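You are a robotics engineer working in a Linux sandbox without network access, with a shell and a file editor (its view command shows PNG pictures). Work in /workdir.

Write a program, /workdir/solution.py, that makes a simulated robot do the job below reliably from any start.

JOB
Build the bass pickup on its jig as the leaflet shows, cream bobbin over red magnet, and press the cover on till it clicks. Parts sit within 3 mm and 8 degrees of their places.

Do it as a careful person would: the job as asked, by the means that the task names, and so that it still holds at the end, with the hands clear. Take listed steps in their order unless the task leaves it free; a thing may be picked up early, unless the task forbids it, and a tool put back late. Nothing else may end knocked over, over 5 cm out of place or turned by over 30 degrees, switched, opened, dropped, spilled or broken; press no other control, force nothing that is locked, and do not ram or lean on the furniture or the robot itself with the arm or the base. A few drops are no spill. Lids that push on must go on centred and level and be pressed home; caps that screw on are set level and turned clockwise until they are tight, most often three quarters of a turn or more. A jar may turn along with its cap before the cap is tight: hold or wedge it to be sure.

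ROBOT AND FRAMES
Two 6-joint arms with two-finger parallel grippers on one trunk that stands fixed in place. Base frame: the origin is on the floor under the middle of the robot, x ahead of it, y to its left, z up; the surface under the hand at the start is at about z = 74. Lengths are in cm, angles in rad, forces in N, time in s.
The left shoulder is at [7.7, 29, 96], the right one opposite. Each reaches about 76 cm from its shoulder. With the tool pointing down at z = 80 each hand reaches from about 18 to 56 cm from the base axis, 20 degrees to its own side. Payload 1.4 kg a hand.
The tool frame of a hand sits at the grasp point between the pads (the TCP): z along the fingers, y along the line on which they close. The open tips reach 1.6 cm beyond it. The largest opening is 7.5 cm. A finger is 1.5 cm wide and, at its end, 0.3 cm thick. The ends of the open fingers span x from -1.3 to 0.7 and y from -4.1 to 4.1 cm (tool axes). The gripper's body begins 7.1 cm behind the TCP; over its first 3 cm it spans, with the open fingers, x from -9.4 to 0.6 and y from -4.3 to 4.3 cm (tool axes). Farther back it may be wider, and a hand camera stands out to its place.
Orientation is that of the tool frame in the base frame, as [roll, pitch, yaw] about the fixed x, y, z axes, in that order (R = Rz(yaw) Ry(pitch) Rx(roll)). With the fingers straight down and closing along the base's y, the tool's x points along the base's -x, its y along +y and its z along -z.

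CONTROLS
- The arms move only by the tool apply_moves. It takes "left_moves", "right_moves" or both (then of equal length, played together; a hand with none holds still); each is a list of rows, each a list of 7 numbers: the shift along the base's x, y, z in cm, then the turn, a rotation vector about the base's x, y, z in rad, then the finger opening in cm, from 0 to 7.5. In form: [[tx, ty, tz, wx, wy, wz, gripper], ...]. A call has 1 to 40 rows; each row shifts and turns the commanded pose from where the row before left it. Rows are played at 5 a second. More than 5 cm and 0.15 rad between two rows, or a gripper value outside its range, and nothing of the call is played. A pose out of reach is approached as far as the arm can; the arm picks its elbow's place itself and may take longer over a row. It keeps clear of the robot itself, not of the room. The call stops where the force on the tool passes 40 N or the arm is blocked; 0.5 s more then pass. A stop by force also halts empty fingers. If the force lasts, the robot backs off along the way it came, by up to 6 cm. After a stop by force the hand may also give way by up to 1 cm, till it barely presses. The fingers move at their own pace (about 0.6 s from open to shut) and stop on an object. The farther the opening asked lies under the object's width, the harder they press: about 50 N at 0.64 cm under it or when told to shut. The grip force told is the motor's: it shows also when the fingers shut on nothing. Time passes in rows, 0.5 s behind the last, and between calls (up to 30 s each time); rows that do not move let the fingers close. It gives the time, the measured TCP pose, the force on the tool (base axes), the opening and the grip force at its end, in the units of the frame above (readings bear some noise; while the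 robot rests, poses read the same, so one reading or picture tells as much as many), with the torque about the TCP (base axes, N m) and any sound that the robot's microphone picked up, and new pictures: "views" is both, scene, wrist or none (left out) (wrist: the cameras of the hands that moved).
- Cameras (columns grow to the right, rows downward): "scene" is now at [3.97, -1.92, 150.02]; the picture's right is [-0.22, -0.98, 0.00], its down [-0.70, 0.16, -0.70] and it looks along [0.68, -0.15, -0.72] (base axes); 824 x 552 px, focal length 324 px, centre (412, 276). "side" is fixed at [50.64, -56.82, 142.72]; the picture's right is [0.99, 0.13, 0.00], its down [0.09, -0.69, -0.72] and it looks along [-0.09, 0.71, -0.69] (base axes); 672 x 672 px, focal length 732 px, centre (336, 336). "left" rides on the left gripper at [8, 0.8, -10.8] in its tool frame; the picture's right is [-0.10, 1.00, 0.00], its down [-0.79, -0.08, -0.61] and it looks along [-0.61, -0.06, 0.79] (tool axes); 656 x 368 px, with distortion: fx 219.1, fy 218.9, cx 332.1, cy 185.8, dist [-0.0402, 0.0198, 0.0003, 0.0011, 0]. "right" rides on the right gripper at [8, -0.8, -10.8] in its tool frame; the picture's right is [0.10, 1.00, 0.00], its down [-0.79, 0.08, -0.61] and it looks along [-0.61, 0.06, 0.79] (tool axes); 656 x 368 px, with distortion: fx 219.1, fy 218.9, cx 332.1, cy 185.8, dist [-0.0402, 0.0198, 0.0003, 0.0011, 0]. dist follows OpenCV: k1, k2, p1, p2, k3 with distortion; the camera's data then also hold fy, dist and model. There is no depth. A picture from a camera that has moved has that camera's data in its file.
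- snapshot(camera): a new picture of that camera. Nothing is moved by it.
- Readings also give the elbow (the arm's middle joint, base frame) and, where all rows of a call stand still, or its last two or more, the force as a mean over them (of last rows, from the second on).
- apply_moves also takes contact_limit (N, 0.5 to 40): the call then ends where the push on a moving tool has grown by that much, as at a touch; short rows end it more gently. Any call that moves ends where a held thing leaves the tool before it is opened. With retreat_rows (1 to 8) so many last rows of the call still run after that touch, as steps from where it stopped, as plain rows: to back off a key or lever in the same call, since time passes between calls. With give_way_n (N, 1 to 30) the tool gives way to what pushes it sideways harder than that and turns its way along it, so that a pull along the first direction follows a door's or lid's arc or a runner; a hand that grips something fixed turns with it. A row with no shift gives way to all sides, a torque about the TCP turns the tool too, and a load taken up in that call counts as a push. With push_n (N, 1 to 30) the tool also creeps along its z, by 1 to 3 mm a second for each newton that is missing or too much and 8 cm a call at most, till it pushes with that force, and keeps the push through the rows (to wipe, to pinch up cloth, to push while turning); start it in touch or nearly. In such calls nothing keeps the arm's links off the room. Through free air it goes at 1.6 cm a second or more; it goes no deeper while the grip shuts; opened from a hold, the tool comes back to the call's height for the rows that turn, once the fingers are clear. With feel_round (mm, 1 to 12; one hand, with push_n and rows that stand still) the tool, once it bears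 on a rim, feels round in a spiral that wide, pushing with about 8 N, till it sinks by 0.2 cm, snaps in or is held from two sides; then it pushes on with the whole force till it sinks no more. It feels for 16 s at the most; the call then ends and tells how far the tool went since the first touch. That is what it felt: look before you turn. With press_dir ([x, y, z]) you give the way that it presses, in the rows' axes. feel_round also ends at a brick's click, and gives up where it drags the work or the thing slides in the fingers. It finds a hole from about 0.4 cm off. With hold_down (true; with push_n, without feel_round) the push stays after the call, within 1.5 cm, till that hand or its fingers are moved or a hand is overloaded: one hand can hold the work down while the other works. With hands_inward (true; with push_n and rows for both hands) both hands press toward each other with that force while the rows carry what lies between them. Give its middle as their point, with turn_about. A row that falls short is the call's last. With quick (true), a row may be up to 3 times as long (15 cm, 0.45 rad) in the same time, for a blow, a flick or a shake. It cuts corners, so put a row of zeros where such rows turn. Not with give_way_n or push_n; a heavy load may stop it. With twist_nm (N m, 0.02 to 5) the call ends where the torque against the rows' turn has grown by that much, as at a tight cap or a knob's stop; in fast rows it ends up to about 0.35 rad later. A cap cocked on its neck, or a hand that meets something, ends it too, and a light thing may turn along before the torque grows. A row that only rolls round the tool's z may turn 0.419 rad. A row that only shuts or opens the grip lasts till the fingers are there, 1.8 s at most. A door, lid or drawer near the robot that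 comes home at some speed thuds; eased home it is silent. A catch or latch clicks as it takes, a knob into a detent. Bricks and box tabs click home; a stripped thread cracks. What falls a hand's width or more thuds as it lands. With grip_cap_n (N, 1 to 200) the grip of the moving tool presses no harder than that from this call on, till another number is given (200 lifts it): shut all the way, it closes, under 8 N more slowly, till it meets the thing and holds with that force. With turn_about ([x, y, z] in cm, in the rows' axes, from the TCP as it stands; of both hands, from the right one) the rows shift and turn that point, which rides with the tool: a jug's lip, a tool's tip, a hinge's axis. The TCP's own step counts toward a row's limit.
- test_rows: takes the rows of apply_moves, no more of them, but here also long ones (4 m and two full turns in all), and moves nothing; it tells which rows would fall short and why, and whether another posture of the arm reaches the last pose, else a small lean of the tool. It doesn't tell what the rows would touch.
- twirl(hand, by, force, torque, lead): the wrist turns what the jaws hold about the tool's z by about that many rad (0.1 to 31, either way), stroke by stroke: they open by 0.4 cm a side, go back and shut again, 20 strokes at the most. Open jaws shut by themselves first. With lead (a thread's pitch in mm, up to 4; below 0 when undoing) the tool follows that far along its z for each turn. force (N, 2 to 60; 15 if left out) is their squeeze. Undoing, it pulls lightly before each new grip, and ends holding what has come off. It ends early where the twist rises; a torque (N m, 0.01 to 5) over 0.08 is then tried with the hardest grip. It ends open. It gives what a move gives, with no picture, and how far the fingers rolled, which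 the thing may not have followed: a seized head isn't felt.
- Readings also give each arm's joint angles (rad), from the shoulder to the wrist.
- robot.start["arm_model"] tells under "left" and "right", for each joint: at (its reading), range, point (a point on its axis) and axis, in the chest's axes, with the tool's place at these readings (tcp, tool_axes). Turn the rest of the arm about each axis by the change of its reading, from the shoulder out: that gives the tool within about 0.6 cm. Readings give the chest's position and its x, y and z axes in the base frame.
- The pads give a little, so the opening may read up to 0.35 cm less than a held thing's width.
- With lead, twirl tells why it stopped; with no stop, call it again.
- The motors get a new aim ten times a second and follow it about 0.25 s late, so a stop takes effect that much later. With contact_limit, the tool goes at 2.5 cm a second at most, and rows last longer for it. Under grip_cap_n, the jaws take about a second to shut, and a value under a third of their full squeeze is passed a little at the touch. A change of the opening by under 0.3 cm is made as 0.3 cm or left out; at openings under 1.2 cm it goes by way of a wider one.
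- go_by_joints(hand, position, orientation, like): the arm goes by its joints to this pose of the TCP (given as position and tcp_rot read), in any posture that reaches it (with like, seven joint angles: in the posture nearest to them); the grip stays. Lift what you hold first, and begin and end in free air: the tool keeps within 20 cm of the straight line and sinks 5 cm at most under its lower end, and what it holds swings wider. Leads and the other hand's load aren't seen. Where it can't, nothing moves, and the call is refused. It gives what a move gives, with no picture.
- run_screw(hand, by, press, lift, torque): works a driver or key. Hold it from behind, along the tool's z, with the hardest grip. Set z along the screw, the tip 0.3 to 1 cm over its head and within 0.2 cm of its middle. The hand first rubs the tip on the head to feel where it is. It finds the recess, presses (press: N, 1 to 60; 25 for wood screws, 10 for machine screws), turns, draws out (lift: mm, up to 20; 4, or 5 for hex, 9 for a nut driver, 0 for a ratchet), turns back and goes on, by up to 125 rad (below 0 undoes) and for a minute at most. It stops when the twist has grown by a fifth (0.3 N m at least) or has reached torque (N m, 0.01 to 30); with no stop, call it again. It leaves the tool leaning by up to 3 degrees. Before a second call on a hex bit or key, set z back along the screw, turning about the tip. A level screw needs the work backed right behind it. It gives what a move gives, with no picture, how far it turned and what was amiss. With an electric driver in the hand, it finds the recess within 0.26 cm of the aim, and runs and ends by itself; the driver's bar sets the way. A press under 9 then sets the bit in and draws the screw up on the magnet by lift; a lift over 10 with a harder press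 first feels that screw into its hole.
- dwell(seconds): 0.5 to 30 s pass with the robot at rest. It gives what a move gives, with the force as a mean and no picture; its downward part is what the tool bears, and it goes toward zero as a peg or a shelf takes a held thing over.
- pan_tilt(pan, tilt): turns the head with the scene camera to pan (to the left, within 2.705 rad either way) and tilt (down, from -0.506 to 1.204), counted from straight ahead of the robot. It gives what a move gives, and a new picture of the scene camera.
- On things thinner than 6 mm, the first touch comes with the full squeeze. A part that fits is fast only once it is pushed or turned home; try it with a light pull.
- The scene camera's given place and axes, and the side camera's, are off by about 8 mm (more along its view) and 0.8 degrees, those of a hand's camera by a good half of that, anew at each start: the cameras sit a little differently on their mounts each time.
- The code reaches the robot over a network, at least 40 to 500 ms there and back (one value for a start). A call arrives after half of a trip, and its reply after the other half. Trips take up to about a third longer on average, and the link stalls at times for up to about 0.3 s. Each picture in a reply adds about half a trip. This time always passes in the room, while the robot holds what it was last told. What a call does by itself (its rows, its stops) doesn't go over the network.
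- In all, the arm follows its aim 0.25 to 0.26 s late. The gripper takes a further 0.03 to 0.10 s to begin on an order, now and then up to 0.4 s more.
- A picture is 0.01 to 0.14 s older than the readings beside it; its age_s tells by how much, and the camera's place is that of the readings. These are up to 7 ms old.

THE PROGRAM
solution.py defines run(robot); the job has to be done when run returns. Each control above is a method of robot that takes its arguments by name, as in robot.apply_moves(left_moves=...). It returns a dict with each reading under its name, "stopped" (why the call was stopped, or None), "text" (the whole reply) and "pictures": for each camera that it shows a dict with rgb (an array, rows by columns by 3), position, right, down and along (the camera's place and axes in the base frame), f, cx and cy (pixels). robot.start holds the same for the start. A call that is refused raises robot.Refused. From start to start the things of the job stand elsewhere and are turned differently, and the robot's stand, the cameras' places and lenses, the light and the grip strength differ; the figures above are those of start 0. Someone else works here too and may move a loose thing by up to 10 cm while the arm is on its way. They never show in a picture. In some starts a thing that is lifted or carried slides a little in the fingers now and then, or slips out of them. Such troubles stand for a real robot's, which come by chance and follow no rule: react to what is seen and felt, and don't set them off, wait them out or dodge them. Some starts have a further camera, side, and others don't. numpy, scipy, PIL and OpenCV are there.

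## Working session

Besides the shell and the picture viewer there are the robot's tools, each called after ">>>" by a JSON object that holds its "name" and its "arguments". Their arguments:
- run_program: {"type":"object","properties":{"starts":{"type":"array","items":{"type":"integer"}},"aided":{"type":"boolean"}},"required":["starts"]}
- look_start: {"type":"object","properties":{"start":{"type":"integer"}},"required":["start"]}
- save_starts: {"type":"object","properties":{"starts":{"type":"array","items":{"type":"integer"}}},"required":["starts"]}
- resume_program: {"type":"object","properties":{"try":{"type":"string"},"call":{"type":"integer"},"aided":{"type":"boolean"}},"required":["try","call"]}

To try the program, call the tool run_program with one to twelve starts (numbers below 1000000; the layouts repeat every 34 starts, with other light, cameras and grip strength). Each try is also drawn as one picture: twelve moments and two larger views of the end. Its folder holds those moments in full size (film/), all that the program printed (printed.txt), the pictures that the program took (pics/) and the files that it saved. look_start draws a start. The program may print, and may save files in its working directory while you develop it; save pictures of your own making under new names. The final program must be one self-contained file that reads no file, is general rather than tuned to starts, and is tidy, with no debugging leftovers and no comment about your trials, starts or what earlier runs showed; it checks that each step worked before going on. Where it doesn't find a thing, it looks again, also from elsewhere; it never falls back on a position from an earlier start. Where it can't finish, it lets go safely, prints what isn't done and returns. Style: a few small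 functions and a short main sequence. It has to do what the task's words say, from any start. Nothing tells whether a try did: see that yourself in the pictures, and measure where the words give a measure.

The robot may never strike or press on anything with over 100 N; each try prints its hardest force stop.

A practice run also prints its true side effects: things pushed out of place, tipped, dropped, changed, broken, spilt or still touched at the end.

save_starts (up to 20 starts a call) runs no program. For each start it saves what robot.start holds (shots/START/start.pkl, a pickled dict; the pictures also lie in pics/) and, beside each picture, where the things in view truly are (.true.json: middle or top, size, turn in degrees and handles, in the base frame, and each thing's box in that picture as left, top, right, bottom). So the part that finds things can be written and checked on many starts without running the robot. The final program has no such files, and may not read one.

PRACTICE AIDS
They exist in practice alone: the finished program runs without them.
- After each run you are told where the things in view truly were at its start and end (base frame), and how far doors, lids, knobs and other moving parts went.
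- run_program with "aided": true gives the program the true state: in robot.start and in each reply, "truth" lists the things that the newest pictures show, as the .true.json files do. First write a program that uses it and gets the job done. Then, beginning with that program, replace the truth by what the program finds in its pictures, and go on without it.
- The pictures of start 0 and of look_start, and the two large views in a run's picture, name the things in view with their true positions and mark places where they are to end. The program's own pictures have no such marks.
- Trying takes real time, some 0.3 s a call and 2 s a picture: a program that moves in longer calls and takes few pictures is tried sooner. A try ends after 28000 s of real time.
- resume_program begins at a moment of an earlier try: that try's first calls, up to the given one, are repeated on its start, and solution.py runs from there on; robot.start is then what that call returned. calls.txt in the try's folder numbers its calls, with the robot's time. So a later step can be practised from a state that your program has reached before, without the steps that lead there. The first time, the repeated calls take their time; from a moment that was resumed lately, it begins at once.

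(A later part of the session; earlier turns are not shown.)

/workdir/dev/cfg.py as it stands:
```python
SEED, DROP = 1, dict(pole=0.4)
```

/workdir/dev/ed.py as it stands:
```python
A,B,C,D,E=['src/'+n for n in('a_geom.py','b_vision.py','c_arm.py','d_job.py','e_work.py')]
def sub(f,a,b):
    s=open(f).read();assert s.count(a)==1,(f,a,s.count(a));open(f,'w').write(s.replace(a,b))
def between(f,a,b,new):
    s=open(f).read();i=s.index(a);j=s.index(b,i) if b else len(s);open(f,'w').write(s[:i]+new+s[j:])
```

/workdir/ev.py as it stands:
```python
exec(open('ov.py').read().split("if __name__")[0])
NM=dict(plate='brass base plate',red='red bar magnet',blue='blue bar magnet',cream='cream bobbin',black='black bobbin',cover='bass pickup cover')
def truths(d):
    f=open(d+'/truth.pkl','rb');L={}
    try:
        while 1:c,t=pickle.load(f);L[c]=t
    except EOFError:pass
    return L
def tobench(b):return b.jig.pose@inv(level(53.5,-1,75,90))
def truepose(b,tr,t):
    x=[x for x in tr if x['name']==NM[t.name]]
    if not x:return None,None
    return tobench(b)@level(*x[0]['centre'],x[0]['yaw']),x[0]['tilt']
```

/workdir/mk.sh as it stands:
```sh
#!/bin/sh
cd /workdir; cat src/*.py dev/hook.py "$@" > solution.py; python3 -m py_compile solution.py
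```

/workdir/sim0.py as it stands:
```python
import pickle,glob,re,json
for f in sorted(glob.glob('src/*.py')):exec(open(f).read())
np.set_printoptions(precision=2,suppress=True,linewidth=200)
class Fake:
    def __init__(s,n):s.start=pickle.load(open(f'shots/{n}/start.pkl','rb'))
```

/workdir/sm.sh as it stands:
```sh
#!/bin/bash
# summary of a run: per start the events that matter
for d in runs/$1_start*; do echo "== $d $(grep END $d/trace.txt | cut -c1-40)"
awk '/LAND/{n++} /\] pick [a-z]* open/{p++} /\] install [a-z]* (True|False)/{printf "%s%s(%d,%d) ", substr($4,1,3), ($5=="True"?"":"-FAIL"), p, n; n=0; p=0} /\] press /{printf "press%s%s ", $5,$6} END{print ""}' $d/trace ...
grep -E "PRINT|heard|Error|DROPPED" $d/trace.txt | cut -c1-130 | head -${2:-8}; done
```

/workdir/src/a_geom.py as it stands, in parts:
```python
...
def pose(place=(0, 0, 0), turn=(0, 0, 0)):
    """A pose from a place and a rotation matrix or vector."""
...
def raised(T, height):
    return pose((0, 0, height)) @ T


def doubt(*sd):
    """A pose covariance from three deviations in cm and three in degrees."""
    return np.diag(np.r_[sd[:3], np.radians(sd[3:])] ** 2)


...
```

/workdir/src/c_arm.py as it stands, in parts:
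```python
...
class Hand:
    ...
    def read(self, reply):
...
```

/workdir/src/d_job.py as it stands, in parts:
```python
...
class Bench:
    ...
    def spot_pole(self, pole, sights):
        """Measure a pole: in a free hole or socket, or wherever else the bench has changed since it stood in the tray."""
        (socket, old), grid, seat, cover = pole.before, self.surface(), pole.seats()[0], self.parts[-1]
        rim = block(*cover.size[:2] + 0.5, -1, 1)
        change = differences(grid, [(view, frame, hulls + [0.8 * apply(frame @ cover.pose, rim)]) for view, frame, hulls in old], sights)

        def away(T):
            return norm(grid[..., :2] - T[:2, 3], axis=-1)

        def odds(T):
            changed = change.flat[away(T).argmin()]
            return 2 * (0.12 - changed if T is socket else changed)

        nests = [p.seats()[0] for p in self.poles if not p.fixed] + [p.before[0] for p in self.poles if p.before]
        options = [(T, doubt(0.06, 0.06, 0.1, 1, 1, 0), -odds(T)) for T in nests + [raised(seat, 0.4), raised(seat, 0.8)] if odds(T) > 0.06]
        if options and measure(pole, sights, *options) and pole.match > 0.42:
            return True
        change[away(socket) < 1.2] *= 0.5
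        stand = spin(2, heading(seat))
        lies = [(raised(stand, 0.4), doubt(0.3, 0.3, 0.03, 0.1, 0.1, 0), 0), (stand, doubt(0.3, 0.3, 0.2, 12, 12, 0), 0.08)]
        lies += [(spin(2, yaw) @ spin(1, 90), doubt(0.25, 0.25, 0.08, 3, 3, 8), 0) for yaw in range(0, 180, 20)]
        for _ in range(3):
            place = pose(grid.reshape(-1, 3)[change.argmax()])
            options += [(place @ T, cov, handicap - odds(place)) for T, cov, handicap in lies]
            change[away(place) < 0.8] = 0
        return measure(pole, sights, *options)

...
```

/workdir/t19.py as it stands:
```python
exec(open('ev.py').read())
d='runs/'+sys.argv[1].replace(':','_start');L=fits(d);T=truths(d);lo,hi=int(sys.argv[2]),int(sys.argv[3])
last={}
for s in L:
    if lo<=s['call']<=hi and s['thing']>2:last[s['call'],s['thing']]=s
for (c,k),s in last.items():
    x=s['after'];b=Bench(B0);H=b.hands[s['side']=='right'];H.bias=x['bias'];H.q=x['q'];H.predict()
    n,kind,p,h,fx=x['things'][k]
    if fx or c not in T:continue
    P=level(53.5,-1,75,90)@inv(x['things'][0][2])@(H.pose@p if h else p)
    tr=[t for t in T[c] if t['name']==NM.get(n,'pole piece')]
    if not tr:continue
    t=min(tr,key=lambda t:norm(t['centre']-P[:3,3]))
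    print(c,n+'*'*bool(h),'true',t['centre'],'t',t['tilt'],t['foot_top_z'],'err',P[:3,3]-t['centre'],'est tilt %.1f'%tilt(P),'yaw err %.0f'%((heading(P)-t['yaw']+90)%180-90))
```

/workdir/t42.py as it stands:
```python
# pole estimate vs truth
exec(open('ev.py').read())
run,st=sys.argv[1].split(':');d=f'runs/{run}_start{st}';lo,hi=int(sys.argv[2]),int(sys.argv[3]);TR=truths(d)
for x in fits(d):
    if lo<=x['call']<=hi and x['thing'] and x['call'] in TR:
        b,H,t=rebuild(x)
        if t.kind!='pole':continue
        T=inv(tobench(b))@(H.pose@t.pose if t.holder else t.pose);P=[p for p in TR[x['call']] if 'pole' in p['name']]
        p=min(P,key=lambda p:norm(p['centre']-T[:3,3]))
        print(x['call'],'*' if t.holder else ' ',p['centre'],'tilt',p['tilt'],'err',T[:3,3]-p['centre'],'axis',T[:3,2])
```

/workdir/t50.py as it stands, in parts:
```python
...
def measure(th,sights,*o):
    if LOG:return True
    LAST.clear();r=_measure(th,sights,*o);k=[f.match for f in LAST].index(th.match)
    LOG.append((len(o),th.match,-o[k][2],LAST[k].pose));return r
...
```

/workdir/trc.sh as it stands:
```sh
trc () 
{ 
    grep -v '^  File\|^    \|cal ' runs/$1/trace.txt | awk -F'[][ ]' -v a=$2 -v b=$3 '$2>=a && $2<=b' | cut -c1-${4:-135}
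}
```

```bash
cd /workdir; python3 - <<'E'
exec(open('dev/ed.py').read())
sub(D,'''        options = [(T, doubt(0.06, 0.06, 0.1, 1, 1, 0), -odds(T)) for T in nests + [raised(seat, 0.4), raised(seat, 0.8)] if odds(T) > 0.06]
        if options and measure(pole, sights, *options) and pole.match > 0.42:
            return True
''','''        nests += [raised(seat, 0.4), raised(seat, 0.8)]
        options = [(T, doubt(0.06, 0.06, 0.1, 1, 1, 0), -odds(T) - 0.05) for T in nests if odds(T) > 0.05]
        enough = 0.3 if norm(pole.pose[:3, 3] - seat[:3, 3]) < 0.9 else 0.42  # less where it was let go in its hole
        if options and measure(pole, sights, *options) and pole.match > enough:
            return True
''')
E
python3 t42.py 022:40 350 350 | cut -c1-100;  python3 t42.py 022:41 299 299 | cut -c1-100;  . ./trc.sh; trc 022_start43 100 112 130
```

```text
350   [51.9, -0.5, 78.5] tilt 89 err [ 0.47  0.44 -0.49] axis [-0. -0.  1.]
350   [51.9, -0.5, 78.5] tilt 89 err [0.04 0.02 0.04] axis [0.78 0.63 0.02]
299   [52.7, 0.3, 78.9] tilt 0 err [-0.31 -0.35 -0.4 ] axis [ 0. -0.  1.]
299   [52.7, 0.3, 78.9] tilt 0 err [0.01 0.03 0.06] axis [-0. -0.  1.]
[104 292s]   release [ 0.05 -0.03 -0.01] [ 0.04 -0.04 -0.01] [ 0.42 -0.43  3.06] sag [ 5. -9. -8. -1.  0.  5.]
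[104 292s] put_aside blue None
[107 298s]   l blue 0.72#8(0.74) [0.68/280 dh 0.11] d 0.23/1.0 at[32.92  0.53 74.33] 89 0
[107 298s] plan blue right True tilt 42 yaw 89 at [ 0.    0.   -0.12] q [ 39.  31. 129. -12.  58. -37.]
[110 309s]   r blue 0.00#0 [0.60/148 dh 0.15] d 0.00/0.0 at[32.92  0.53 74.33] 89 0
[110 309s]   r blue 0.00#0  d 0.00/0.0 at[32.92  0.53 74.33] 89 0
[110 309s] pick MISHAP it is not where it was seen
[110 309s] PRINT blue: it is not where it was seen; trying again
```

```bash
cd /workdir; echo "SEED, DROP = 2, dict(plate=0.6, magnet=0.35, bobbin=0.5, cover=0.6)" > dev/cfg.py; ./mk.sh dev/cfg.py dev/drop.py; rm -rf /tmp/src_023; cp -r src /tmp/src_023
```

```text
(no output)
```

>>> {"name": "run_program", "arguments": {"starts": [44,46,47,48,49,50], "aided": true}}

```text
start 44: the program ran to its end; ended at 1284 s after 475 calls; force stops 1, the hardest at 40 N; side effects: none; picture: runs/023_start44/film.png
truly, at the start (base frame, cm): brass base plate middle [44.0, 14.2, 76.0], turned -90.0 degrees; red bar magnet middle [49.6, 16.1, 74.3], turned -88.0 degrees; cream bobbin middle [39.9, 0.6, 74.6], turned -104.0 degrees; blue bar magnet middle [56.8, 18.1, 74.3], turned -99.0 degrees; black bobbin middle [43.8, -12.7, 74.6], turned -98.0 degrees; pole piece middle [48.6, -14.1, 75.5], turned -90.0 degrees; pole piece middle [48.6, -17.9, 75.5], turned -90.0 degrees; pole piece middle [52.2, -14.1, 75.5], turned -90.0 degrees; pole piece middle [52.2, -17.9, 75.5], turned -90.0 degrees; pole piece middle [55.8, -14.1, 75.5], turned -90.0 degrees; pole piece middle [55.8, -17.9, 75.5], turned -90.0 degrees; pole piece middle [59.4, -14.1, 75.5], turned -90.0 degrees; pole piece middle [59.4, -17.9, 75.5], turned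 -90.0 degrees; bass pickup cover middle [62.1, 8.1, 75.0], turned -86.0 degrees; thumb nut middle [42.1, 27.9, 89.7], turned -90.0 degrees; flannel middle [35.5, -53.4, 76.0], its own corners [[31.9, -41.4, 74.2], [35.3, -52.5, 74.1], [46.6, -61.9, 75.8], [30.9, -51.9, 74.2]], 24% lying open
truly, at the end (base frame, cm): brass base plate middle [53.5, -1.0, 76.8], turned -90.0 degrees; red bar magnet middle [52.4, -1.1, 76.5], turned 91.0 degrees; cream bobbin middle [52.4, -1.0, 77.4], turned -89.0 degrees; blue bar magnet middle [54.6, -1.0, 76.5], turned -90.0 degrees; black bobbin middle [54.6, -0.9, 77.4], turned -89.0 degrees; pole piece middle [54.6, 0.1, 77.7], turned -86.0 degrees; pole piece middle [54.5, 2.0, 77.7], turned -85.0 degrees; pole piece middle [54.6, -3.9, 77.7], turned -96.0 degrees; pole piece middle [54.6, -1.9, 77.7], turned -85.0 degrees; pole piece middle [52.4, 0.0, 77.7], turned -89.0 degrees; pole piece middle [52.4, 2.0, 77.7], turned -88.0 degrees; pole piece middle [52.5, -3.9, 77.7], turned -88.0 degrees; pole piece middle [52.4, -1.9, 77.7], turned -90.0 degrees; bass pickup cover middle [53.5, -1.0, 77.3], turned -89.0 degrees; thumb nut middle [42.1, 27.9, 89.7], turned -90.0 degrees; valve cage middle [42.1, 38.0, 86.0], turned -90.0 degrees
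truly, parts that move: amplifier tone knob turns from -135 (shut) to 135 (open) degrees: -135 at the start, -135 to -135 on the way, -135 at the end
plate: injected: the held thing left the tool; trying again
red: injected: the held thing left the tool; trying again
blue: injected: the held thing left the tool; trying again
cream: injected: the held thing left the tool; trying again
cover: it is not in the hand; trying again
cover: stopped in row 13 (left hand): the force on the tool passed its limit at 40 N (the readings are from after the stop); the commanded pose is now the measured one; trying again
The pickup is built and its cover has clicked.

start 46: the program ran to its end; ended at 598 s after 219 calls; force stops 0; side effects: none; picture: runs/023_start46/film.png
truly, at the start (base frame, cm): brass base plate middle [44.0, 14.2, 76.0], turned -90.0 degrees; red bar magnet middle [51.5, 14.2, 75.2], turned -86.0 degrees; cream bobbin middle [43.6, 0.1, 74.6], turned -69.0 degrees; blue bar magnet middle [55.7, 14.3, 75.2], turned -93.0 degrees; black bobbin middle [40.3, -15.2, 74.6], turned -116.0 degrees; pole piece middle [48.6, -14.1, 75.5], turned -90.0 degrees; pole piece middle [48.6, -17.9, 75.5], turned -90.0 degrees; pole piece middle [52.2, -14.1, 75.5], turned -90.0 degrees; pole piece middle [52.2, -17.9, 75.5], turned -90.0 degrees; pole piece middle [55.8, -14.1, 75.5], turned -90.0 degrees; pole piece middle [55.8, -17.9, 75.5], turned -90.0 degrees; pole piece middle [59.4, -14.1, 75.5], turned -90.0 degrees; pole piece middle [59.4, -17.9, 75.5], turned -90.0 degrees; bass pickup cover middle [61.2, 15.0, 75.0], turned -86.0 degrees; thumb nut middle [42.1, 27.9, 89.7], turned -90.0 degrees; flannel middle [35.5, -53.4,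 76.0], its own corners [[32.0, -41.4, 74.2], [35.3, -52.5, 74.1], [46.6, -61.9, 75.8], [30.9, -51.8, 74.2]], 24% lying open
truly, at the end (base frame, cm): brass base plate middle [53.5, -1.0, 76.8], turned -90.0 degrees; red bar magnet middle [52.4, -1.1, 76.5], turned -90.0 degrees; cream bobbin middle [52.4, -1.0, 77.4], turned -90.0 degrees; blue bar magnet middle [54.6, -0.9, 76.5], turned -90.0 degrees; black bobbin middle [57.6, -4.5, 77.1], turned -98.0 degrees; pole piece middle [48.6, -14.1, 75.5], turned -90.0 degrees; pole piece middle [48.6, -17.9, 75.5], turned -90.0 degrees; pole piece middle [52.2, -14.1, 75.5], turned -90.0 degrees; pole piece middle [52.2, -17.9, 75.5], turned -90.0 degrees; pole piece middle [55.8, -14.1, 75.5], turned -90.0 degrees; pole piece middle [55.8, -17.9, 75.5], turned -90.0 degrees; pole piece middle [59.4, -14.1, 75.5], turned -90.0 degrees; pole piece middle [59.4, -17.9, 75.5], turned -90.0 degrees; bass pickup cover middle [61.7, 15.0, 75.0], turned -85.0 degrees; thumb nut middle [42.1, 27.9, 89.7], turned -90.0 degrees; valve cage middle [42.1, 38.0, 86.0], turned -90.0 degrees
truly, parts that move: amplifier tone knob turns from -135 (shut) to 135 (open) degrees: -135 at the start, -135 to -135 on the way, -135 at the end
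blue: injected: the held thing left the tool; trying again
cream: it is not where it was seen; trying again
cream: injected: the held thing left the tool; trying again
black: injected: the held thing left the tool; trying again
black: no grasp reaches it; trying again
black: no grasp reaches it; trying again
black: no grasp reaches it; trying again
black: no grasp reaches it; trying again
black: no grasp reaches it; trying again
black: no grasp reaches it; trying again
black: no grasp reaches it; trying again
black: no grasp reaches it; trying again
black: no grasp reaches it; trying again
black: no grasp reaches it; trying again
black: no grasp reaches it; trying again
black: no grasp reaches it; trying again
black: no grasp reaches it; trying again
black: no grasp reaches it; trying again
black: no grasp reaches it; trying again
Not done: the black does not go into its place. Not in place: black, pole, pole, pole, pole, pole, pole, pole, pole, cover

start 47: the program ran to its end; ended at 1888 s after 655 calls; force stops 1, the hardest at 40 N; side effects: none; picture: runs/023_start47/film.png
truly, at the start (base frame, cm): brass base plate middle [44.0, 14.2, 76.0], turned -90.0 degrees; red bar magnet middle [48.9, 11.9, 74.3], turned -92.0 degrees; cream bobbin middle [42.3, 0.6, 74.6], turned -91.0 degrees; blue bar magnet middle [56.8, 16.7, 74.3], turned -83.0 degrees; black bobbin middle [36.5, 2.0, 74.6], turned -68.0 degrees; pole piece middle [48.6, -14.1, 75.5], turned -90.0 degrees; pole piece middle [48.6, -17.9, 75.5], turned -90.0 degrees; pole piece middle [52.2, -14.1, 75.5], turned -90.0 degrees; pole piece middle [52.2, -17.9, 75.5], turned -90.0 degrees; pole piece middle [55.8, -14.1, 75.5], turned -90.0 degrees; pole piece middle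 [55.8, -17.9, 75.5], turned -90.0 degrees; pole piece middle [59.4, -14.1, 75.5], turned -90.0 degrees; pole piece middle [59.4, -17.9, 75.5], turned -87.0 degrees; bass pickup cover middle [62.5, 14.9, 75.0], turned -95.0 degrees; thumb nut middle [42.1, 27.9, 89.7], turned -90.0 degrees; rectifier valve middle [42.1, 32.0, 82.6], turned -90.0 degrees
truly, at the end (base frame, cm): brass base plate middle [53.5, -1.0, 76.8], turned -90.0 degrees; red bar magnet middle [52.4, -1.0, 76.5], turned -90.0 degrees; cream bobbin middle [52.4, -1.0, 77.4], turned -90.0 degrees; blue bar magnet middle [54.7, -1.1, 76.5], turned -90.0 degrees; black bobbin middle [54.6, -1.1, 77.4], turned -90.0 degrees; pole piece middle [54.6, -0.1, 77.7], turned -94.0 degrees; pole piece middle [54.6, 1.9, 77.7], turned -100.0 degrees; pole piece middle [54.6, -4.0, 77.7], turned -92.0 degrees; pole piece middle [54.6, -2.0, 77.7], turned -91.0 degrees; pole piece middle [52.4, 0.0, 77.7], turned -90.0 degrees; pole piece middle [52.4, 1.9, 77.7], turned -91.0 degrees; pole piece middle [52.4, -3.9, 77.7], turned -91.0 degrees; pole piece middle [52.4, -2.0, 77.7], turned -87.0 degrees; bass pickup cover middle [53.5, -1.0, 77.3], turned -90.0 degrees; thumb nut middle [42.1, 27.9, 89.7], turned -90.0 degrees; valve cage middle [42.1, 38.0, 86.0], turned -90.0 degrees
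truly, parts that move: amplifier tone knob turns from -135 (shut) to 135 (open) degrees: -135 at the start, -135 to -135 on the way, -135 at the end
blue: injected: the held thing left the tool; trying again
blue: stopped in row 15 (left hand): the arm was blocked; the commanded pose is now the measured one; trying again
blue: stopped in row 1 (left hand): the force on the tool passed its limit at 40 N (the readings are from after the stop); the commanded pose is now the measured one; trying again
cover: stopped in row 2 (left hand): the arm was blocked (hand on something outside); the commanded pose is now the measured one; trying again
The pickup is built and its cover has clicked.

start 48: the program ran to its end; ended at 1102 s after 412 calls; force stops 0; side effects: none; picture: runs/023_start48/film.png
truly, at the start (base frame, cm): brass base plate middle [44.0, 14.2, 76.0], turned -90.0 degrees; red bar magnet middle [51.2, 14.2, 75.2], turned -89.0 degrees; cream bobbin middle [41.7, 2.2, 74.6], turned -97.0 degrees; blue bar magnet middle [55.5, 14.4, 75.2], turned -89.0 degrees; black bobbin middle [40.2, -13.0, 74.6], turned -75.0 degrees; pole piece middle [48.6, -14.1, 75.5], turned -90.0 degrees; pole piece middle [48.6, -17.9, 75.5], turned -90.0 degrees; pole piece middle [52.2, -14.1, 75.5], turned -90.0 degrees; pole piece middle [52.2, -17.9, 75.5], turned -90.0 degrees; pole piece middle [55.8, -14.1, 75.5], turned -90.0 degrees; pole piece middle [55.8, -17.9, 75.5], turned -90.0 degrees; pole piece middle [59.4, -14.1, 75.5], turned -90.0 degrees; pole piece middle [59.4, -17.9, 75.5], turned -84.0 degrees; bass pickup cover middle [65.9, 6.6, 75.0], turned -68.0 degrees; thumb nut middle [42.1, 27.9, 89.7], turned -90.0 degrees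; flannel middle [35.5, -53.4, 76.0], its own corners [[31.9, -41.4, 74.2], [35.3, -52.5, 74.1], [46.6, -61.9, 75.8], [30.9, -51.9, 74.2]], 24% lying open
truly, at the end (base frame, cm): brass base plate middle [53.5, -1.0, 76.8], turned -90.0 degrees; red bar magnet middle [52.4, -1.1, 76.5], turned 91.0 degrees; cream bobbin middle [52.3, -1.0, 77.4], turned -90.0 degrees; blue bar magnet middle [54.6, -1.1, 76.5], turned -90.0 degrees; black bobbin middle [54.5, -1.0, 77.4], turned -90.0 degrees; pole piece middle [54.5, 0.0, 77.7], turned -91.0 degrees; pole piece middle [54.5, 1.9, 77.7], turned -91.0 degrees; pole piece middle [54.5, -3.9, 77.7], turned -90.0 degrees; pole piece middle [54.5, -2.0, 77.7], turned -90.0 degrees; pole piece middle [52.3, 0.0, 77.7], turned -90.0 degrees; pole piece middle [52.3, 1.9, 77.7], turned -90.0 degrees; pole piece middle [52.3, -4.0, 77.7], turned -90.0 degrees; pole piece middle [52.3, -2.0, 77.7], turned -82.0 degrees; bass pickup cover middle [53.5, -1.0, 77.3], turned -90.0 degrees; thumb nut middle [42.1, 27.9, 89.7], turned -90.0 degrees; valve cage middle [42.1, 38.0, 86.0], turned -90.0 degrees
truly, parts that move: amplifier tone knob turns from -135 (shut) to 135 (open) degrees: -135 at the start, -135 to -135 on the way, -135 at the end
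plate: injected: the held thing left the tool; trying again
black: injected: the held thing left the tool; trying again
The pickup is built and its cover has clicked.

start 49: the program ran to its end; ended at 1251 s after 447 calls; force stops 0; side effects: none; picture: runs/023_start49/film.png
truly, at the start (base frame, cm): brass base plate middle [44.0, 14.2, 76.0], turned -90.0 degrees; red bar magnet middle [50.4, 18.0, 75.0], turned -98.0 degrees; cream bobbin middle [45.3, 1.1, 74.6], turned -95.0 degrees; blue bar magnet middle [55.1, 14.2, 75.2], turned -90.0 degrees; black bobbin middle [35.0, 1.4, 74.6], turned -58.0 degrees; pole piece middle [48.6, -14.1, 75.5], turned -90.0 degrees; pole piece middle [48.6, -17.9, 75.5], turned -90.0 degrees; pole piece middle [52.2, -14.1, 75.5], turned -90.0 degrees; pole piece middle [52.2, -17.9, 75.5], turned -90.0 degrees; pole piece middle [55.8, -14.1, 75.5], turned -90.0 degrees; pole piece middle [55.8, -17.9, 75.5], turned -90.0 degrees; pole piece middle [59.4, -14.1, 75.5], turned -90.0 degrees; pole piece middle [59.4, -17.9, 75.5], turned -90.0 degrees; bass pickup cover middle [64.5, 5.4, 75.0], turned -76.0 degrees; thumb nut middle [42.1, 27.9, 89.7], turned -90.0 degrees; rectifier valve middle [42.1, 32.0, 82.6], turned -90.0 degrees
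truly, at the end (base frame, cm): brass base plate middle [53.5, -1.0, 76.8], turned -90.0 degrees; red bar magnet middle [52.5, -1.0, 76.5], turned 90.0 degrees; cream bobbin middle [52.5, -0.9, 77.4], turned -90.0 degrees; blue bar magnet middle [54.7, -1.1, 76.5], turned -90.0 degrees; black bobbin middle [54.7, -0.9, 77.4], turned -90.0 degrees; pole piece middle [54.7, 0.0, 77.7], turned -92.0 degrees; pole piece middle [54.7, 2.0, 77.7], turned -84.0 degrees; pole piece middle [54.7, -3.9, 77.7], turned -90.0 degrees; pole piece middle [54.7, -1.9, 77.7], turned -92.0 degrees; pole piece middle [52.5, 0.1, 77.7], turned -90.0 degrees; pole piece middle [52.5, 2.0, 77.7], turned -91.0 degrees; pole piece middle [52.4, -3.9, 77.7], turned -95.0 degrees; pole piece middle [52.4, -1.9, 77.7], turned -92.0 degrees; bass pickup cover middle [53.5, -1.0, 77.3], turned -90.0 degrees; thumb nut middle [42.1, 27.9, 89.7], turned -90.0 degrees; valve cage middle [42.1, 38.0, 86.0], turned -90.0 degrees
truly, parts that move: amplifier tone knob turns from -135 (shut) to 135 (open) degrees: -135 at the start, -135 to -135 on the way, -135 at the end
plate: injected: the held thing left the tool; trying again
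red: injected: the held thing left the tool; trying again
blue: injected: the held thing left the tool; trying again
cover: injected: the held thing left the tool; trying again
cover: injected: the held thing left the tool; trying again
The pickup is built and its cover has clicked.

start 50: the program ran to its end; ended at 645 s after 238 calls; force stops 0; side effects: none; picture: runs/023_start50/film.png
truly, at the start (base frame, cm): brass base plate middle [44.0, 14.2, 76.0], turned -90.0 degrees; red bar magnet middle [50.9, 14.2, 75.2], turned -90.0 degrees; cream bobbin middle [43.4, 2.0, 74.6], turned -68.0 degrees; blue bar magnet middle [55.8, 15.2, 75.1], turned -74.0 degrees; black bobbin middle [39.9, -10.0, 74.6], turned -69.0 degrees; pole piece middle [48.6, -14.1, 75.5], turned -95.0 degrees; pole piece middle [48.6, -17.9, 75.5], turned -90.0 degrees; pole piece middle [52.2, -14.1, 75.5], turned -90.0 degrees; pole piece middle [52.2, -17.9, 75.5], turned -90.0 degrees; pole piece middle [55.8, -14.1, 75.5], turned -90.0 degrees; pole piece middle [55.8, -17.9, 75.5], turned -90.0 degrees; pole piece middle [59.4, -14.1, 75.5], turned -90.0 degrees; pole piece middle [59.4, -17.9, 75.5], turned -90.0 degrees; bass pickup cover middle [61.6, 12.7, 75.0], turned -89.0 degrees; thumb nut middle [42.1, 27.9, 89.7], turned -90.0 degrees; rectifier valve middle [42.1, 32.0, 82.6], turned -90.0 degrees
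truly, at the end (base frame, cm): brass base plate middle [53.5, -1.0, 76.8], turned -90.0 degrees; red bar magnet middle [52.4, -1.0, 76.5], turned -90.0 degrees; cream bobbin middle [52.4, -1.0, 77.4], turned -90.0 degrees; blue bar magnet middle [54.6, -1.2, 76.5], turned -90.0 degrees; black bobbin middle [55.6, -2.0, 77.3], turned -100.0 degrees; pole piece middle [48.6, -14.1, 75.5], turned -95.0 degrees; pole piece middle [48.6, -17.9, 75.5], turned -90.0 degrees; pole piece middle [52.2, -14.1, 75.5], turned -90.0 degrees; pole piece middle [52.2, -17.9, 75.5], turned -90.0 degrees; pole piece middle [55.8, -14.1, 75.5], turned -90.0 degrees; pole piece middle [55.8, -17.9, 75.5], turned -90.0 degrees; pole piece middle [59.4, -14.1, 75.5], turned -90.0 degrees; pole piece middle [59.4, -17.9, 75.5], turned -90.0 degrees; bass pickup cover middle [61.6, 12.7, 75.0], turned -89.0 degrees; thumb nut middle [42.1, 27.9, 89.7], turned -90.0 degrees; valve cage middle [42.1, 38.0, 86.0], turned -90.0 degrees
truly, parts that move: amplifier tone knob turns from -135 (shut) to 135 (open) degrees: -135 at the start, -135 to -135 on the way, -135 at the end
plate: injected: the held thing left the tool; trying again
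plate: the hand does not get where it should; trying again
red: injected: the held thing left the tool; trying again
cream: injected: the held thing left the tool; trying again
black: injected: the held thing left the tool; trying again
black: no grasp reaches it; trying again
black: no grasp reaches it; trying again
black: no grasp reaches it; trying again
black: no grasp reaches it; trying again
black: no grasp reaches it; trying again
black: it is not where it was seen; trying again
black: no grasp reaches it; trying again
black: no grasp reaches it; trying again
black: it is not where it was seen; trying again
black: no grasp reaches it; trying again
black: no grasp reaches it; trying again
black: no grasp reaches it; trying again
black: no grasp reaches it; trying again
black: no grasp reaches it; trying again
black: no grasp reaches it; trying again
Not done: the black does not go into its place. Not in place: black, pole, pole, pole, pole, pole, pole, pole, pole, cover
```

```bash
cd /workdir; ./sm.sh 023 0 | cut -c1-170; . ./trc.sh; grep -n "DROPPED black" runs/023_start46/trace.txt runs/023_start50/trace.txt; trc 023_start46 185 196 130 | head -5; trc 023_start50 190 215 130 | head; python3 t19.py 023:46 185 196 | tail -1;  python3 t19.py 023:50 190 240 | tail -3; grep -n "plan blue\|pick blue\|PRINT\|DROPPED\|install" runs/023_start47/trace.txt | cut -c1-140 | head -40
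```

```text
== runs/023_start44 [475 1284s] END cpu 70 pics {'left': 39,
pla(1,0) red(2,1) blu(2,1) cre(2,1) bla(1,3) pol(1,1) pol(1,2) pol(1,1) pol(1,1) pol(1,1) pol(1,1) pol(1,1) pol(1,1) cov(1,2) press(True,[-0.6, 
== runs/023_start46 [219 598s] END cpu 64 pics {'left': 40, 
pla(1,1) red(2,1) blu(2,1) cre(2,1) 
== runs/023_start47 [655 1887s] END cpu 79 pics {'left': 200
pla(1,1) red(2,1) blu(9,23) cre(1,1) bla(1,1) pol(1,1) pol(1,1) pol(1,1) pol(1,1) pol(1,2) pol(1,1) pol(1,1) pol(1,1) cov(1,2) pressstoppedin press(True,[-0.7, 
== runs/023_start48 [412 1102s] END cpu 55 pics {'left': 31,
pla(1,0) red(2,1) blu(2,2) cre(1,1) bla(2,3) pol(1,1) pol(1,2) pol(1,1) pol(1,1) pol(1,1) pol(1,1) pol(1,1) pol(1,1) cov(1,1) press(True,[-0.9, 
== runs/023_start49 [447 1251s] END cpu 60 pics {'left': 62,
pla(1,0) red(2,2) blu(3,1) cre(1,1) bla(1,1) pol(1,1) pol(1,1) pol(1,1) pol(1,1) pol(1,1) pol(1,1) pol(1,1) pol(1,1) cov(3,2) press(True,[0.7, 
== runs/023_start50 [238 645s] END cpu 94 pics {'left': 19, 
pla(2,3) red(2,1) blu(2,1) cre(2,1) 
runs/023_start46/trace.txt:98:[177 489s] DROPPED black 10 0.0
runs/023_start50/trace.txt:105:[204 525s] DROPPED black 0 0.0
[186 514s]   l black 0.68#0 [0.57/469 dh 0.03] d 0.81/13.1 at[59.15 15.17 74.29] 94 13
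[186 514s] plan MISHAP no grasp reaches it
[186 514s] pick MISHAP no grasp reaches it
[186 514s] PRINT black: no grasp reaches it; trying again
[188 518s]   l black 0.52#0 [0.57/467 dh 0.04] d 0.98/13.7 at[58.98 15.31 74.42] 89 13
[192 495s]   r cream 0.71#5(0.00) [0.66/327 dh 0.16] d 0.09/179.8 OFF[-0.03 -0.05  0.02  0.02 -0.01 -0.05]
[192 495s] install cream True
[194 499s]   r black 0.45#4(0.46) [0.63/439 dh 0.29] d 0.02/0.1 at[40.2  -9.22 74.61] 111 0
[194 499s] plan black right True tilt 42 yaw 111 at [0.   0.   0.18] q [ 18.  42. 103.  37.  48. -95.]
[195 504s]   r black 0.52#0 [0.65/390 dh 0.19] d 0.05/0.1 at[40.15 -9.23 74.61] 111 0
[197 508s]   r black 0.55#0 [0.58/315 dh 0.05] d 0.06/0.2 at[40.16 -9.24 74.66] 111 0
[201 518s]   r black* 0.50#0 [0.60/374 dh 0.12] d 0.04/0.4 
[201 518s] pick black open 1.97 corner [-0.07 -0.01  0.22]
[202 521s]   r black* 0.43#0 [0.62/293 dh 0.33] d 0.02/0.2 
[204 525s] DROPPED black 0 0.0
196 black true [57.6, -4.5, 77.1] t 90 [76.0, 78.1] err [ 2.34 19.56 -2.76] est tilt 13.6 yaw err 7
232 black true [55.6, -2.0, 77.3] t 26 [75.9, 78.7] err [ 1.15  0.57 -1.8 ] est tilt 13.5 yaw err 6
234 black true [55.6, -2.0, 77.3] t 26 [75.9, 78.7] err [ 0.44  0.24 -0.59] est tilt 25.7 yaw err 2
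236 black true [55.6, -2.0, 77.3] t 26 [75.9, 78.7] err [-0.07 -0.09  0.07] est tilt 27.5 yaw err -1
19:[38 122s] install plate True
35:[82 246s] install red True
37:[88 263s] plan blue left False tilt 35 yaw -83 at [ 1.2  -0.   -0.12] q [  6.  58.  70.  37.  54. -71.]
41:[98 295s] pick blue open 1.08 corner [ 1.22  0.   -0.18]
45:[108 322s] plan blue left True tilt 35 yaw -92 at [ 0.    0.   -0.12] q [ 47.  33. 120.  -5.  64. -36.]
49:[114 339s] pick blue open 1.08 corner [ 0.15  0.   -0.18]
65:[133 397s] plan blue left True tilt 40 yaw -91 at [ 0.    0.   -0.12] q [ 25.  64.  54.  37.  52. -57.]
70:[140 417s] pick blue open 1.08 corner [-0.01  0.   -0.09]
75:[147 438s] DROPPED blue 2 0.0
76:[147 438s] PRINT blue: injected: the held thing left the tool; trying again
78:[152 450s] plan blue left True tilt 40 yaw -91 at [ 0.    0.   -0.12] q [ 25.  63.  55.  36.  52. -56.]
82:[158 467s] pick blue open 1.03 corner [-0.04 -0.05 -0.03]
89:[165 492s] PRINT blue: stopped in row 15 (left hand): the arm was blocked; the commanded pose is now the measured one; trying again
93:[176 519s] plan blue left True tilt 42 yaw -89 at [ 0.    0.   -0.12] q [ 43.  31. 126. -15.  59. -34.]
98:[184 542s] pick blue open 1.08 corner [ 0.17  0.02 -0.09]
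138:[227 683s] plan blue left True tilt 40 yaw -92 at [ 0.    0.   -0.12] q [ 45.  32. 125. -12.  60. -37.]
141:[234 703s] pick blue open 1.08 corner [ 0.02 -0.01 -0.08]
189:[287 878s] plan blue left True tilt 40 yaw -92 at [ 0.    0.   -0.12] q [ 45.  31. 125. -12.  60. -36.]
193:[297 908s] pick blue open 1.08 corner [-0.14 -0.02 -0.1 ]
204:[314 962s] PRINT blue: stopped in row 1 (left hand): the force on the tool passed its limit at 40 N (the readings are from after the sto
206:[318 970s] plan blue left True tilt 40 yaw -89 at [ 0.    0.   -0.12] q [ 45.  31. 126. -14.  62. -33.]
210:[325 991s] pick blue open 1.08 corner [ 0.07  0.   -0.08]
231:[353 1078s] plan blue left True tilt 40 yaw -90 at [ 0.    0.   -0.12] q [ 45.  31. 125. -12.  61. -35.]
235:[359 1095s] pick blue open 1.08 corner [-0.02  0.   -0.12]
242:[369 1122s] install blue True
251:[390 1178s] install cream True
261:[409 1230s] install black True
270:[437 1305s] install pole True
280:[458 1361s] install pole True
289:[481 1425s] install pole True
299:[502 1481s] install pole True
310:[531 1566s] install pole True
320:[553 1626s] install pole True
329:[574 1683s] install pole True
338:[595 1740s] install pole True
350:[622 1821s] install cover True
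353:[635 1844s] PRINT cover: stopped in row 2 (left hand): the arm was blocked (hand on something outside); the commanded pose is now the me
356:[653 1881s] PRINT The pickup is built and its cover has clicked.
```

```bash
cd /workdir; . ./trc.sh; trc 023_start47 108 215 150 | grep -v release | awk '!/blue\* /||n++%3==0' | head -50
```

```text
[108 322s]   l blue 0.71#8(0.72) [0.63/284 dh 0.07] d 0.13/1.4 at[33.57 -1.36 74.36] 88 0
[108 322s] plan blue left True tilt 35 yaw -92 at [ 0.    0.   -0.12] q [ 47.  33. 120.  -5.  64. -36.]
[109 327s]   l blue 0.69#0 [0.65/196 dh 0.17] d 0.04/0.2 at[33.6  -1.36 74.34] 88 0
[111 332s]   l blue 0.63#0 [0.62/171 dh 0.15] d 0.06/0.1 at[33.66 -1.37 74.31] 88 0
[114 339s]   l blue* 0.54#0 [0.63/192 dh 0.15] d 0.05/0.5 
[114 339s] pick blue open 1.08 corner [ 0.15  0.   -0.18]
[117 350s]   l blue* 0.41#1(0.28) [0.65/309 dh 0.07] d 0.41/9.0 
[119 358s]   l blue* 0.27#0  d 0.00/0.0 
[121 365s]   LAND [0.65/299 dh 0.13] 0.02/0.07 0.33/-0.42 0.23/0.29 0.06/0.18 from [0.06 0.   1.74] to [ 0.1   0.01  0.08 -0.29  0.03 -0.23] F2.7
[123 372s]   l blue* 0.27#0 [0.63/308 dh 0.04] d 0.00/0.0 
[126 382s]   LAND [0.61/298 dh 0.07] 0.26/-0.56 0.10/-0.13 0.08/0.43 0.11/-0.16 from [-0.06  0.06  1.39] to [ 0.06  0.01  0.05 -0.11  0.06 -0.15] F4.5
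[133 397s]   l blue 0.64#9(0.00) [0.67/360 dh 0.17] d 0.25/1.8 OFF[ 0.29 -0.01  0.05  0.02 -0.   -1.29]
[133 397s] plan blue left True tilt 40 yaw -91 at [ 0.    0.   -0.12] q [ 25.  64.  54.  37.  52. -57.]
[134 401s]   l blue 0.57#0 [0.67/326 dh 0.34] d 0.06/0.3 OFF[ 0.26 -0.06  0.08  0.1  -0.08 -1.59]
[137 409s]   l blue 0.51#0 [0.62/332 dh 0.09] d 0.02/0.1 OFF[ 0.24 -0.05  0.07  0.06 -0.1  -1.51]
[140 417s]   l blue* 0.30#0 [0.64/317 dh 0.26] d 0.00/0.0 
[140 417s] pick blue open 1.08 corner [-0.01  0.   -0.09]
[143 426s]   l blue* 0.38#1(0.20) [0.66/310 dh 0.26] d 0.29/4.0 
[145 434s]   LAND [0.63/294 dh 0.14] 0.06/0.03 0.06/-0.18 0.08/-0.19 0.13/0.22 from [0.05 0.01 2.12] to [ 0.27 -0.22  0.82 -7.67 -0.55 -0.59] F4.6
[147 438s] DROPPED blue 2 0.0
[147 438s] PRINT blue: injected: the held thing left the tool; trying again
[152 450s]   l blue 0.54#9(0.00) [0.63/379 dh 0.19] d 3.21/2.1 OFF[ 0.2   0.06  0.08  0.   -0.01 -0.99]
[152 450s] plan blue left True tilt 40 yaw -91 at [ 0.    0.   -0.12] q [ 25.  63.  55.  36.  52. -56.]
[153 455s]   l blue 0.54#0 [0.67/325 dh 0.39] d 0.06/0.5 OFF[ 0.2   0.02  0.11  0.1  -0.12 -1.52]
[155 460s]   l blue 0.40#0 [0.65/337 dh 0.08] d 0.02/0.2 OFF[ 0.19  0.03  0.11  0.16 -0.17 -1.72]
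[158 467s] pick blue open 1.03 corner [-0.04 -0.05 -0.03]
[159 470s]   l blue* 0.37#0 [0.67/322 dh 0.24] d 0.02/0.3 
[163 484s]   l blue* 0.48#1(0.20) [0.47/288 dh 0.47] d 0.19/8.8 
[165 492s]   ! apply_moves stopped in row 15 (left hand): the arm was blocked; the commanded pose is now the measured one stopped in row 15 (left hand
[165 492s] PRINT blue: stopped in row 15 (left hand): the arm was blocked; the commanded pose is now the measured one; trying again
[173 513s] put_aside blue None
[176 519s]   l blue 0.61#8(0.67) [0.60/255 dh 0.36] d 0.30/1.2 at[34.21 -1.29 74.57] 91 0
[176 519s] plan blue left True tilt 42 yaw -89 at [ 0.    0.   -0.12] q [ 43.  31. 126. -15.  59. -34.]
[177 524s]   l blue 0.63#0 [0.60/201 dh 0.20] d 0.47/0.5 at[34.6  -1.06 74.46] 91 0
[180 532s]   l blue 0.64#0 [0.59/186 dh 0.21] d 0.13/0.3 at[34.64 -1.17 74.41] 91 0
[184 542s]   l blue* 0.47#0  d 0.06/0.5 
[184 542s] pick blue open 1.08 corner [ 0.17  0.02 -0.09]
[187 554s]   l blue* 0.32#0 [0.66/316 dh 0.10] d 0.00/0.0 
[190 565s]   l blue* 0.36#1(0.23) [0.66/314 dh 0.02] d 0.36/3.4 
[192 572s]   LAND [0.61/308 dh 0.15] 0.13/0.05 0.10/0.13 0.12/-0.16 0.06/0.01 from [-0.02 -0.06  1.54] to [ 0.22 -0.17  0.44 -0.84 -0.46 -0.46] F2.9
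[193 576s]   l blue* 0.33#1(0.21) [0.65/307 dh 0.21] d 0.40/1.6 
[195 583s]   LAND [0.66/310 dh 0.23] 0.06/-0.25 0.05/0.23 from [-0.05  0.12  1.95] to [ 0.23  0.01  1.31 -2.91 -0.61 -0.69] F5.9
[197 590s]   l blue* 0.42#1(0.22) [0.64/300 dh 0.03] d 0.35/3.5 
[199 597s]   l blue* 0.28#0 [0.64/311 dh 0.01] d 0.00/0.0 
[200 600s]   LAND [0.66/305 dh 0.20] 0.14/0.08 0.02/0.18 0.12/0.01 0.03/0.14 from [-0.27  0.    1.68] to [ 0.03 -0.12  1.09 -0.84 -0.43  0.04] F6.6
[202 607s]   LAND [0.66/310 dh 0.12] 0.01/-0.12 from [-0.24  0.09  0.97] to [-0.   -0.    0.77  4.63 -0.38  0.19] F5.7
[204 614s]   l blue* 0.33#0 [0.69/315 dh 0.03] d 0.01/0.0 
[205 618s]   LAND [0.67/311 dh 0.19] 0.05/-0.18 0.04/0.19 from [-0.11  0.1   1.74] to [ 0.18 -0.02  1.13 -0.8  -0.5  -0.08] F6.5
[207 625s]   l blue* 0.33#1(0.20) [0.68/314 dh 0.03] d 0.00/0.0 
[209 632s]   LAND [0.68/310 dh 0.19] 0.15/0.07 0.08/-0.20 0.06/-0.01 from [-0.21  0.16  1.53] to [ 0.11 -0.02  1.16 -1.21 -0.42  0.18] F6.0
```

```bash
cd /workdir; python3 ov.py 2.6 240,90,420,250 3 023:47 114 117 119 -114 -117 -119; python3 t19.py 023:47 114 126 | cut -c1-110
```

```text
114 blue* true [32.8, -3.3, 76.8] t 0 [76.5, 77.1] err [0.08 0.12 0.05] est tilt 0.6 yaw err 0
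115 blue* true [53.9, -1.1, 79.8] t 0 [79.5, 80.2] err [0.06 0.05 0.08] est tilt 1.0 yaw err -0
117 blue* true [54.5, -1.0, 78.2] t 1 [77.9, 78.5] err [ 0.07 -0.21  0.38] est tilt 9.1 yaw err 0
118 blue* true [53.9, -0.7, 77.2] t 7 [76.5, 77.9] err [-0.02 -0.16 -0.08] est tilt 6.2 yaw err 0
119 blue* true [55.1, -0.8, 78.6] t 1 [78.2, 78.9] err [-0.03 -0.19 -0.11] est tilt 1.2 yaw err 0
120 blue* true [54.7, -0.8, 78.4] t 1 [78.0, 78.7] err [-0.   -0.22 -0.11] est tilt 0.3 yaw err 1
122 blue* true [54.3, -0.8, 77.5] t 1 [77.1, 77.8] err [-0.02 -0.24 -0.13] est tilt 0.8 yaw err 1
123 blue* true [54.5, -0.7, 78.0] t 1 [77.7, 78.4] err [ 0.05 -0.24 -0.07] est tilt 0.3 yaw err 1
124 blue* true [54.7, -0.9, 78.7] t 1 [78.4, 79.0] err [ 0.   -0.19 -0.11] est tilt 0.4 yaw err 0
125 blue* true [54.6, -0.8, 78.0] t 1 [77.7, 78.4] err [-0.02 -0.16 -0.06] est tilt 0.1 yaw err 1
```

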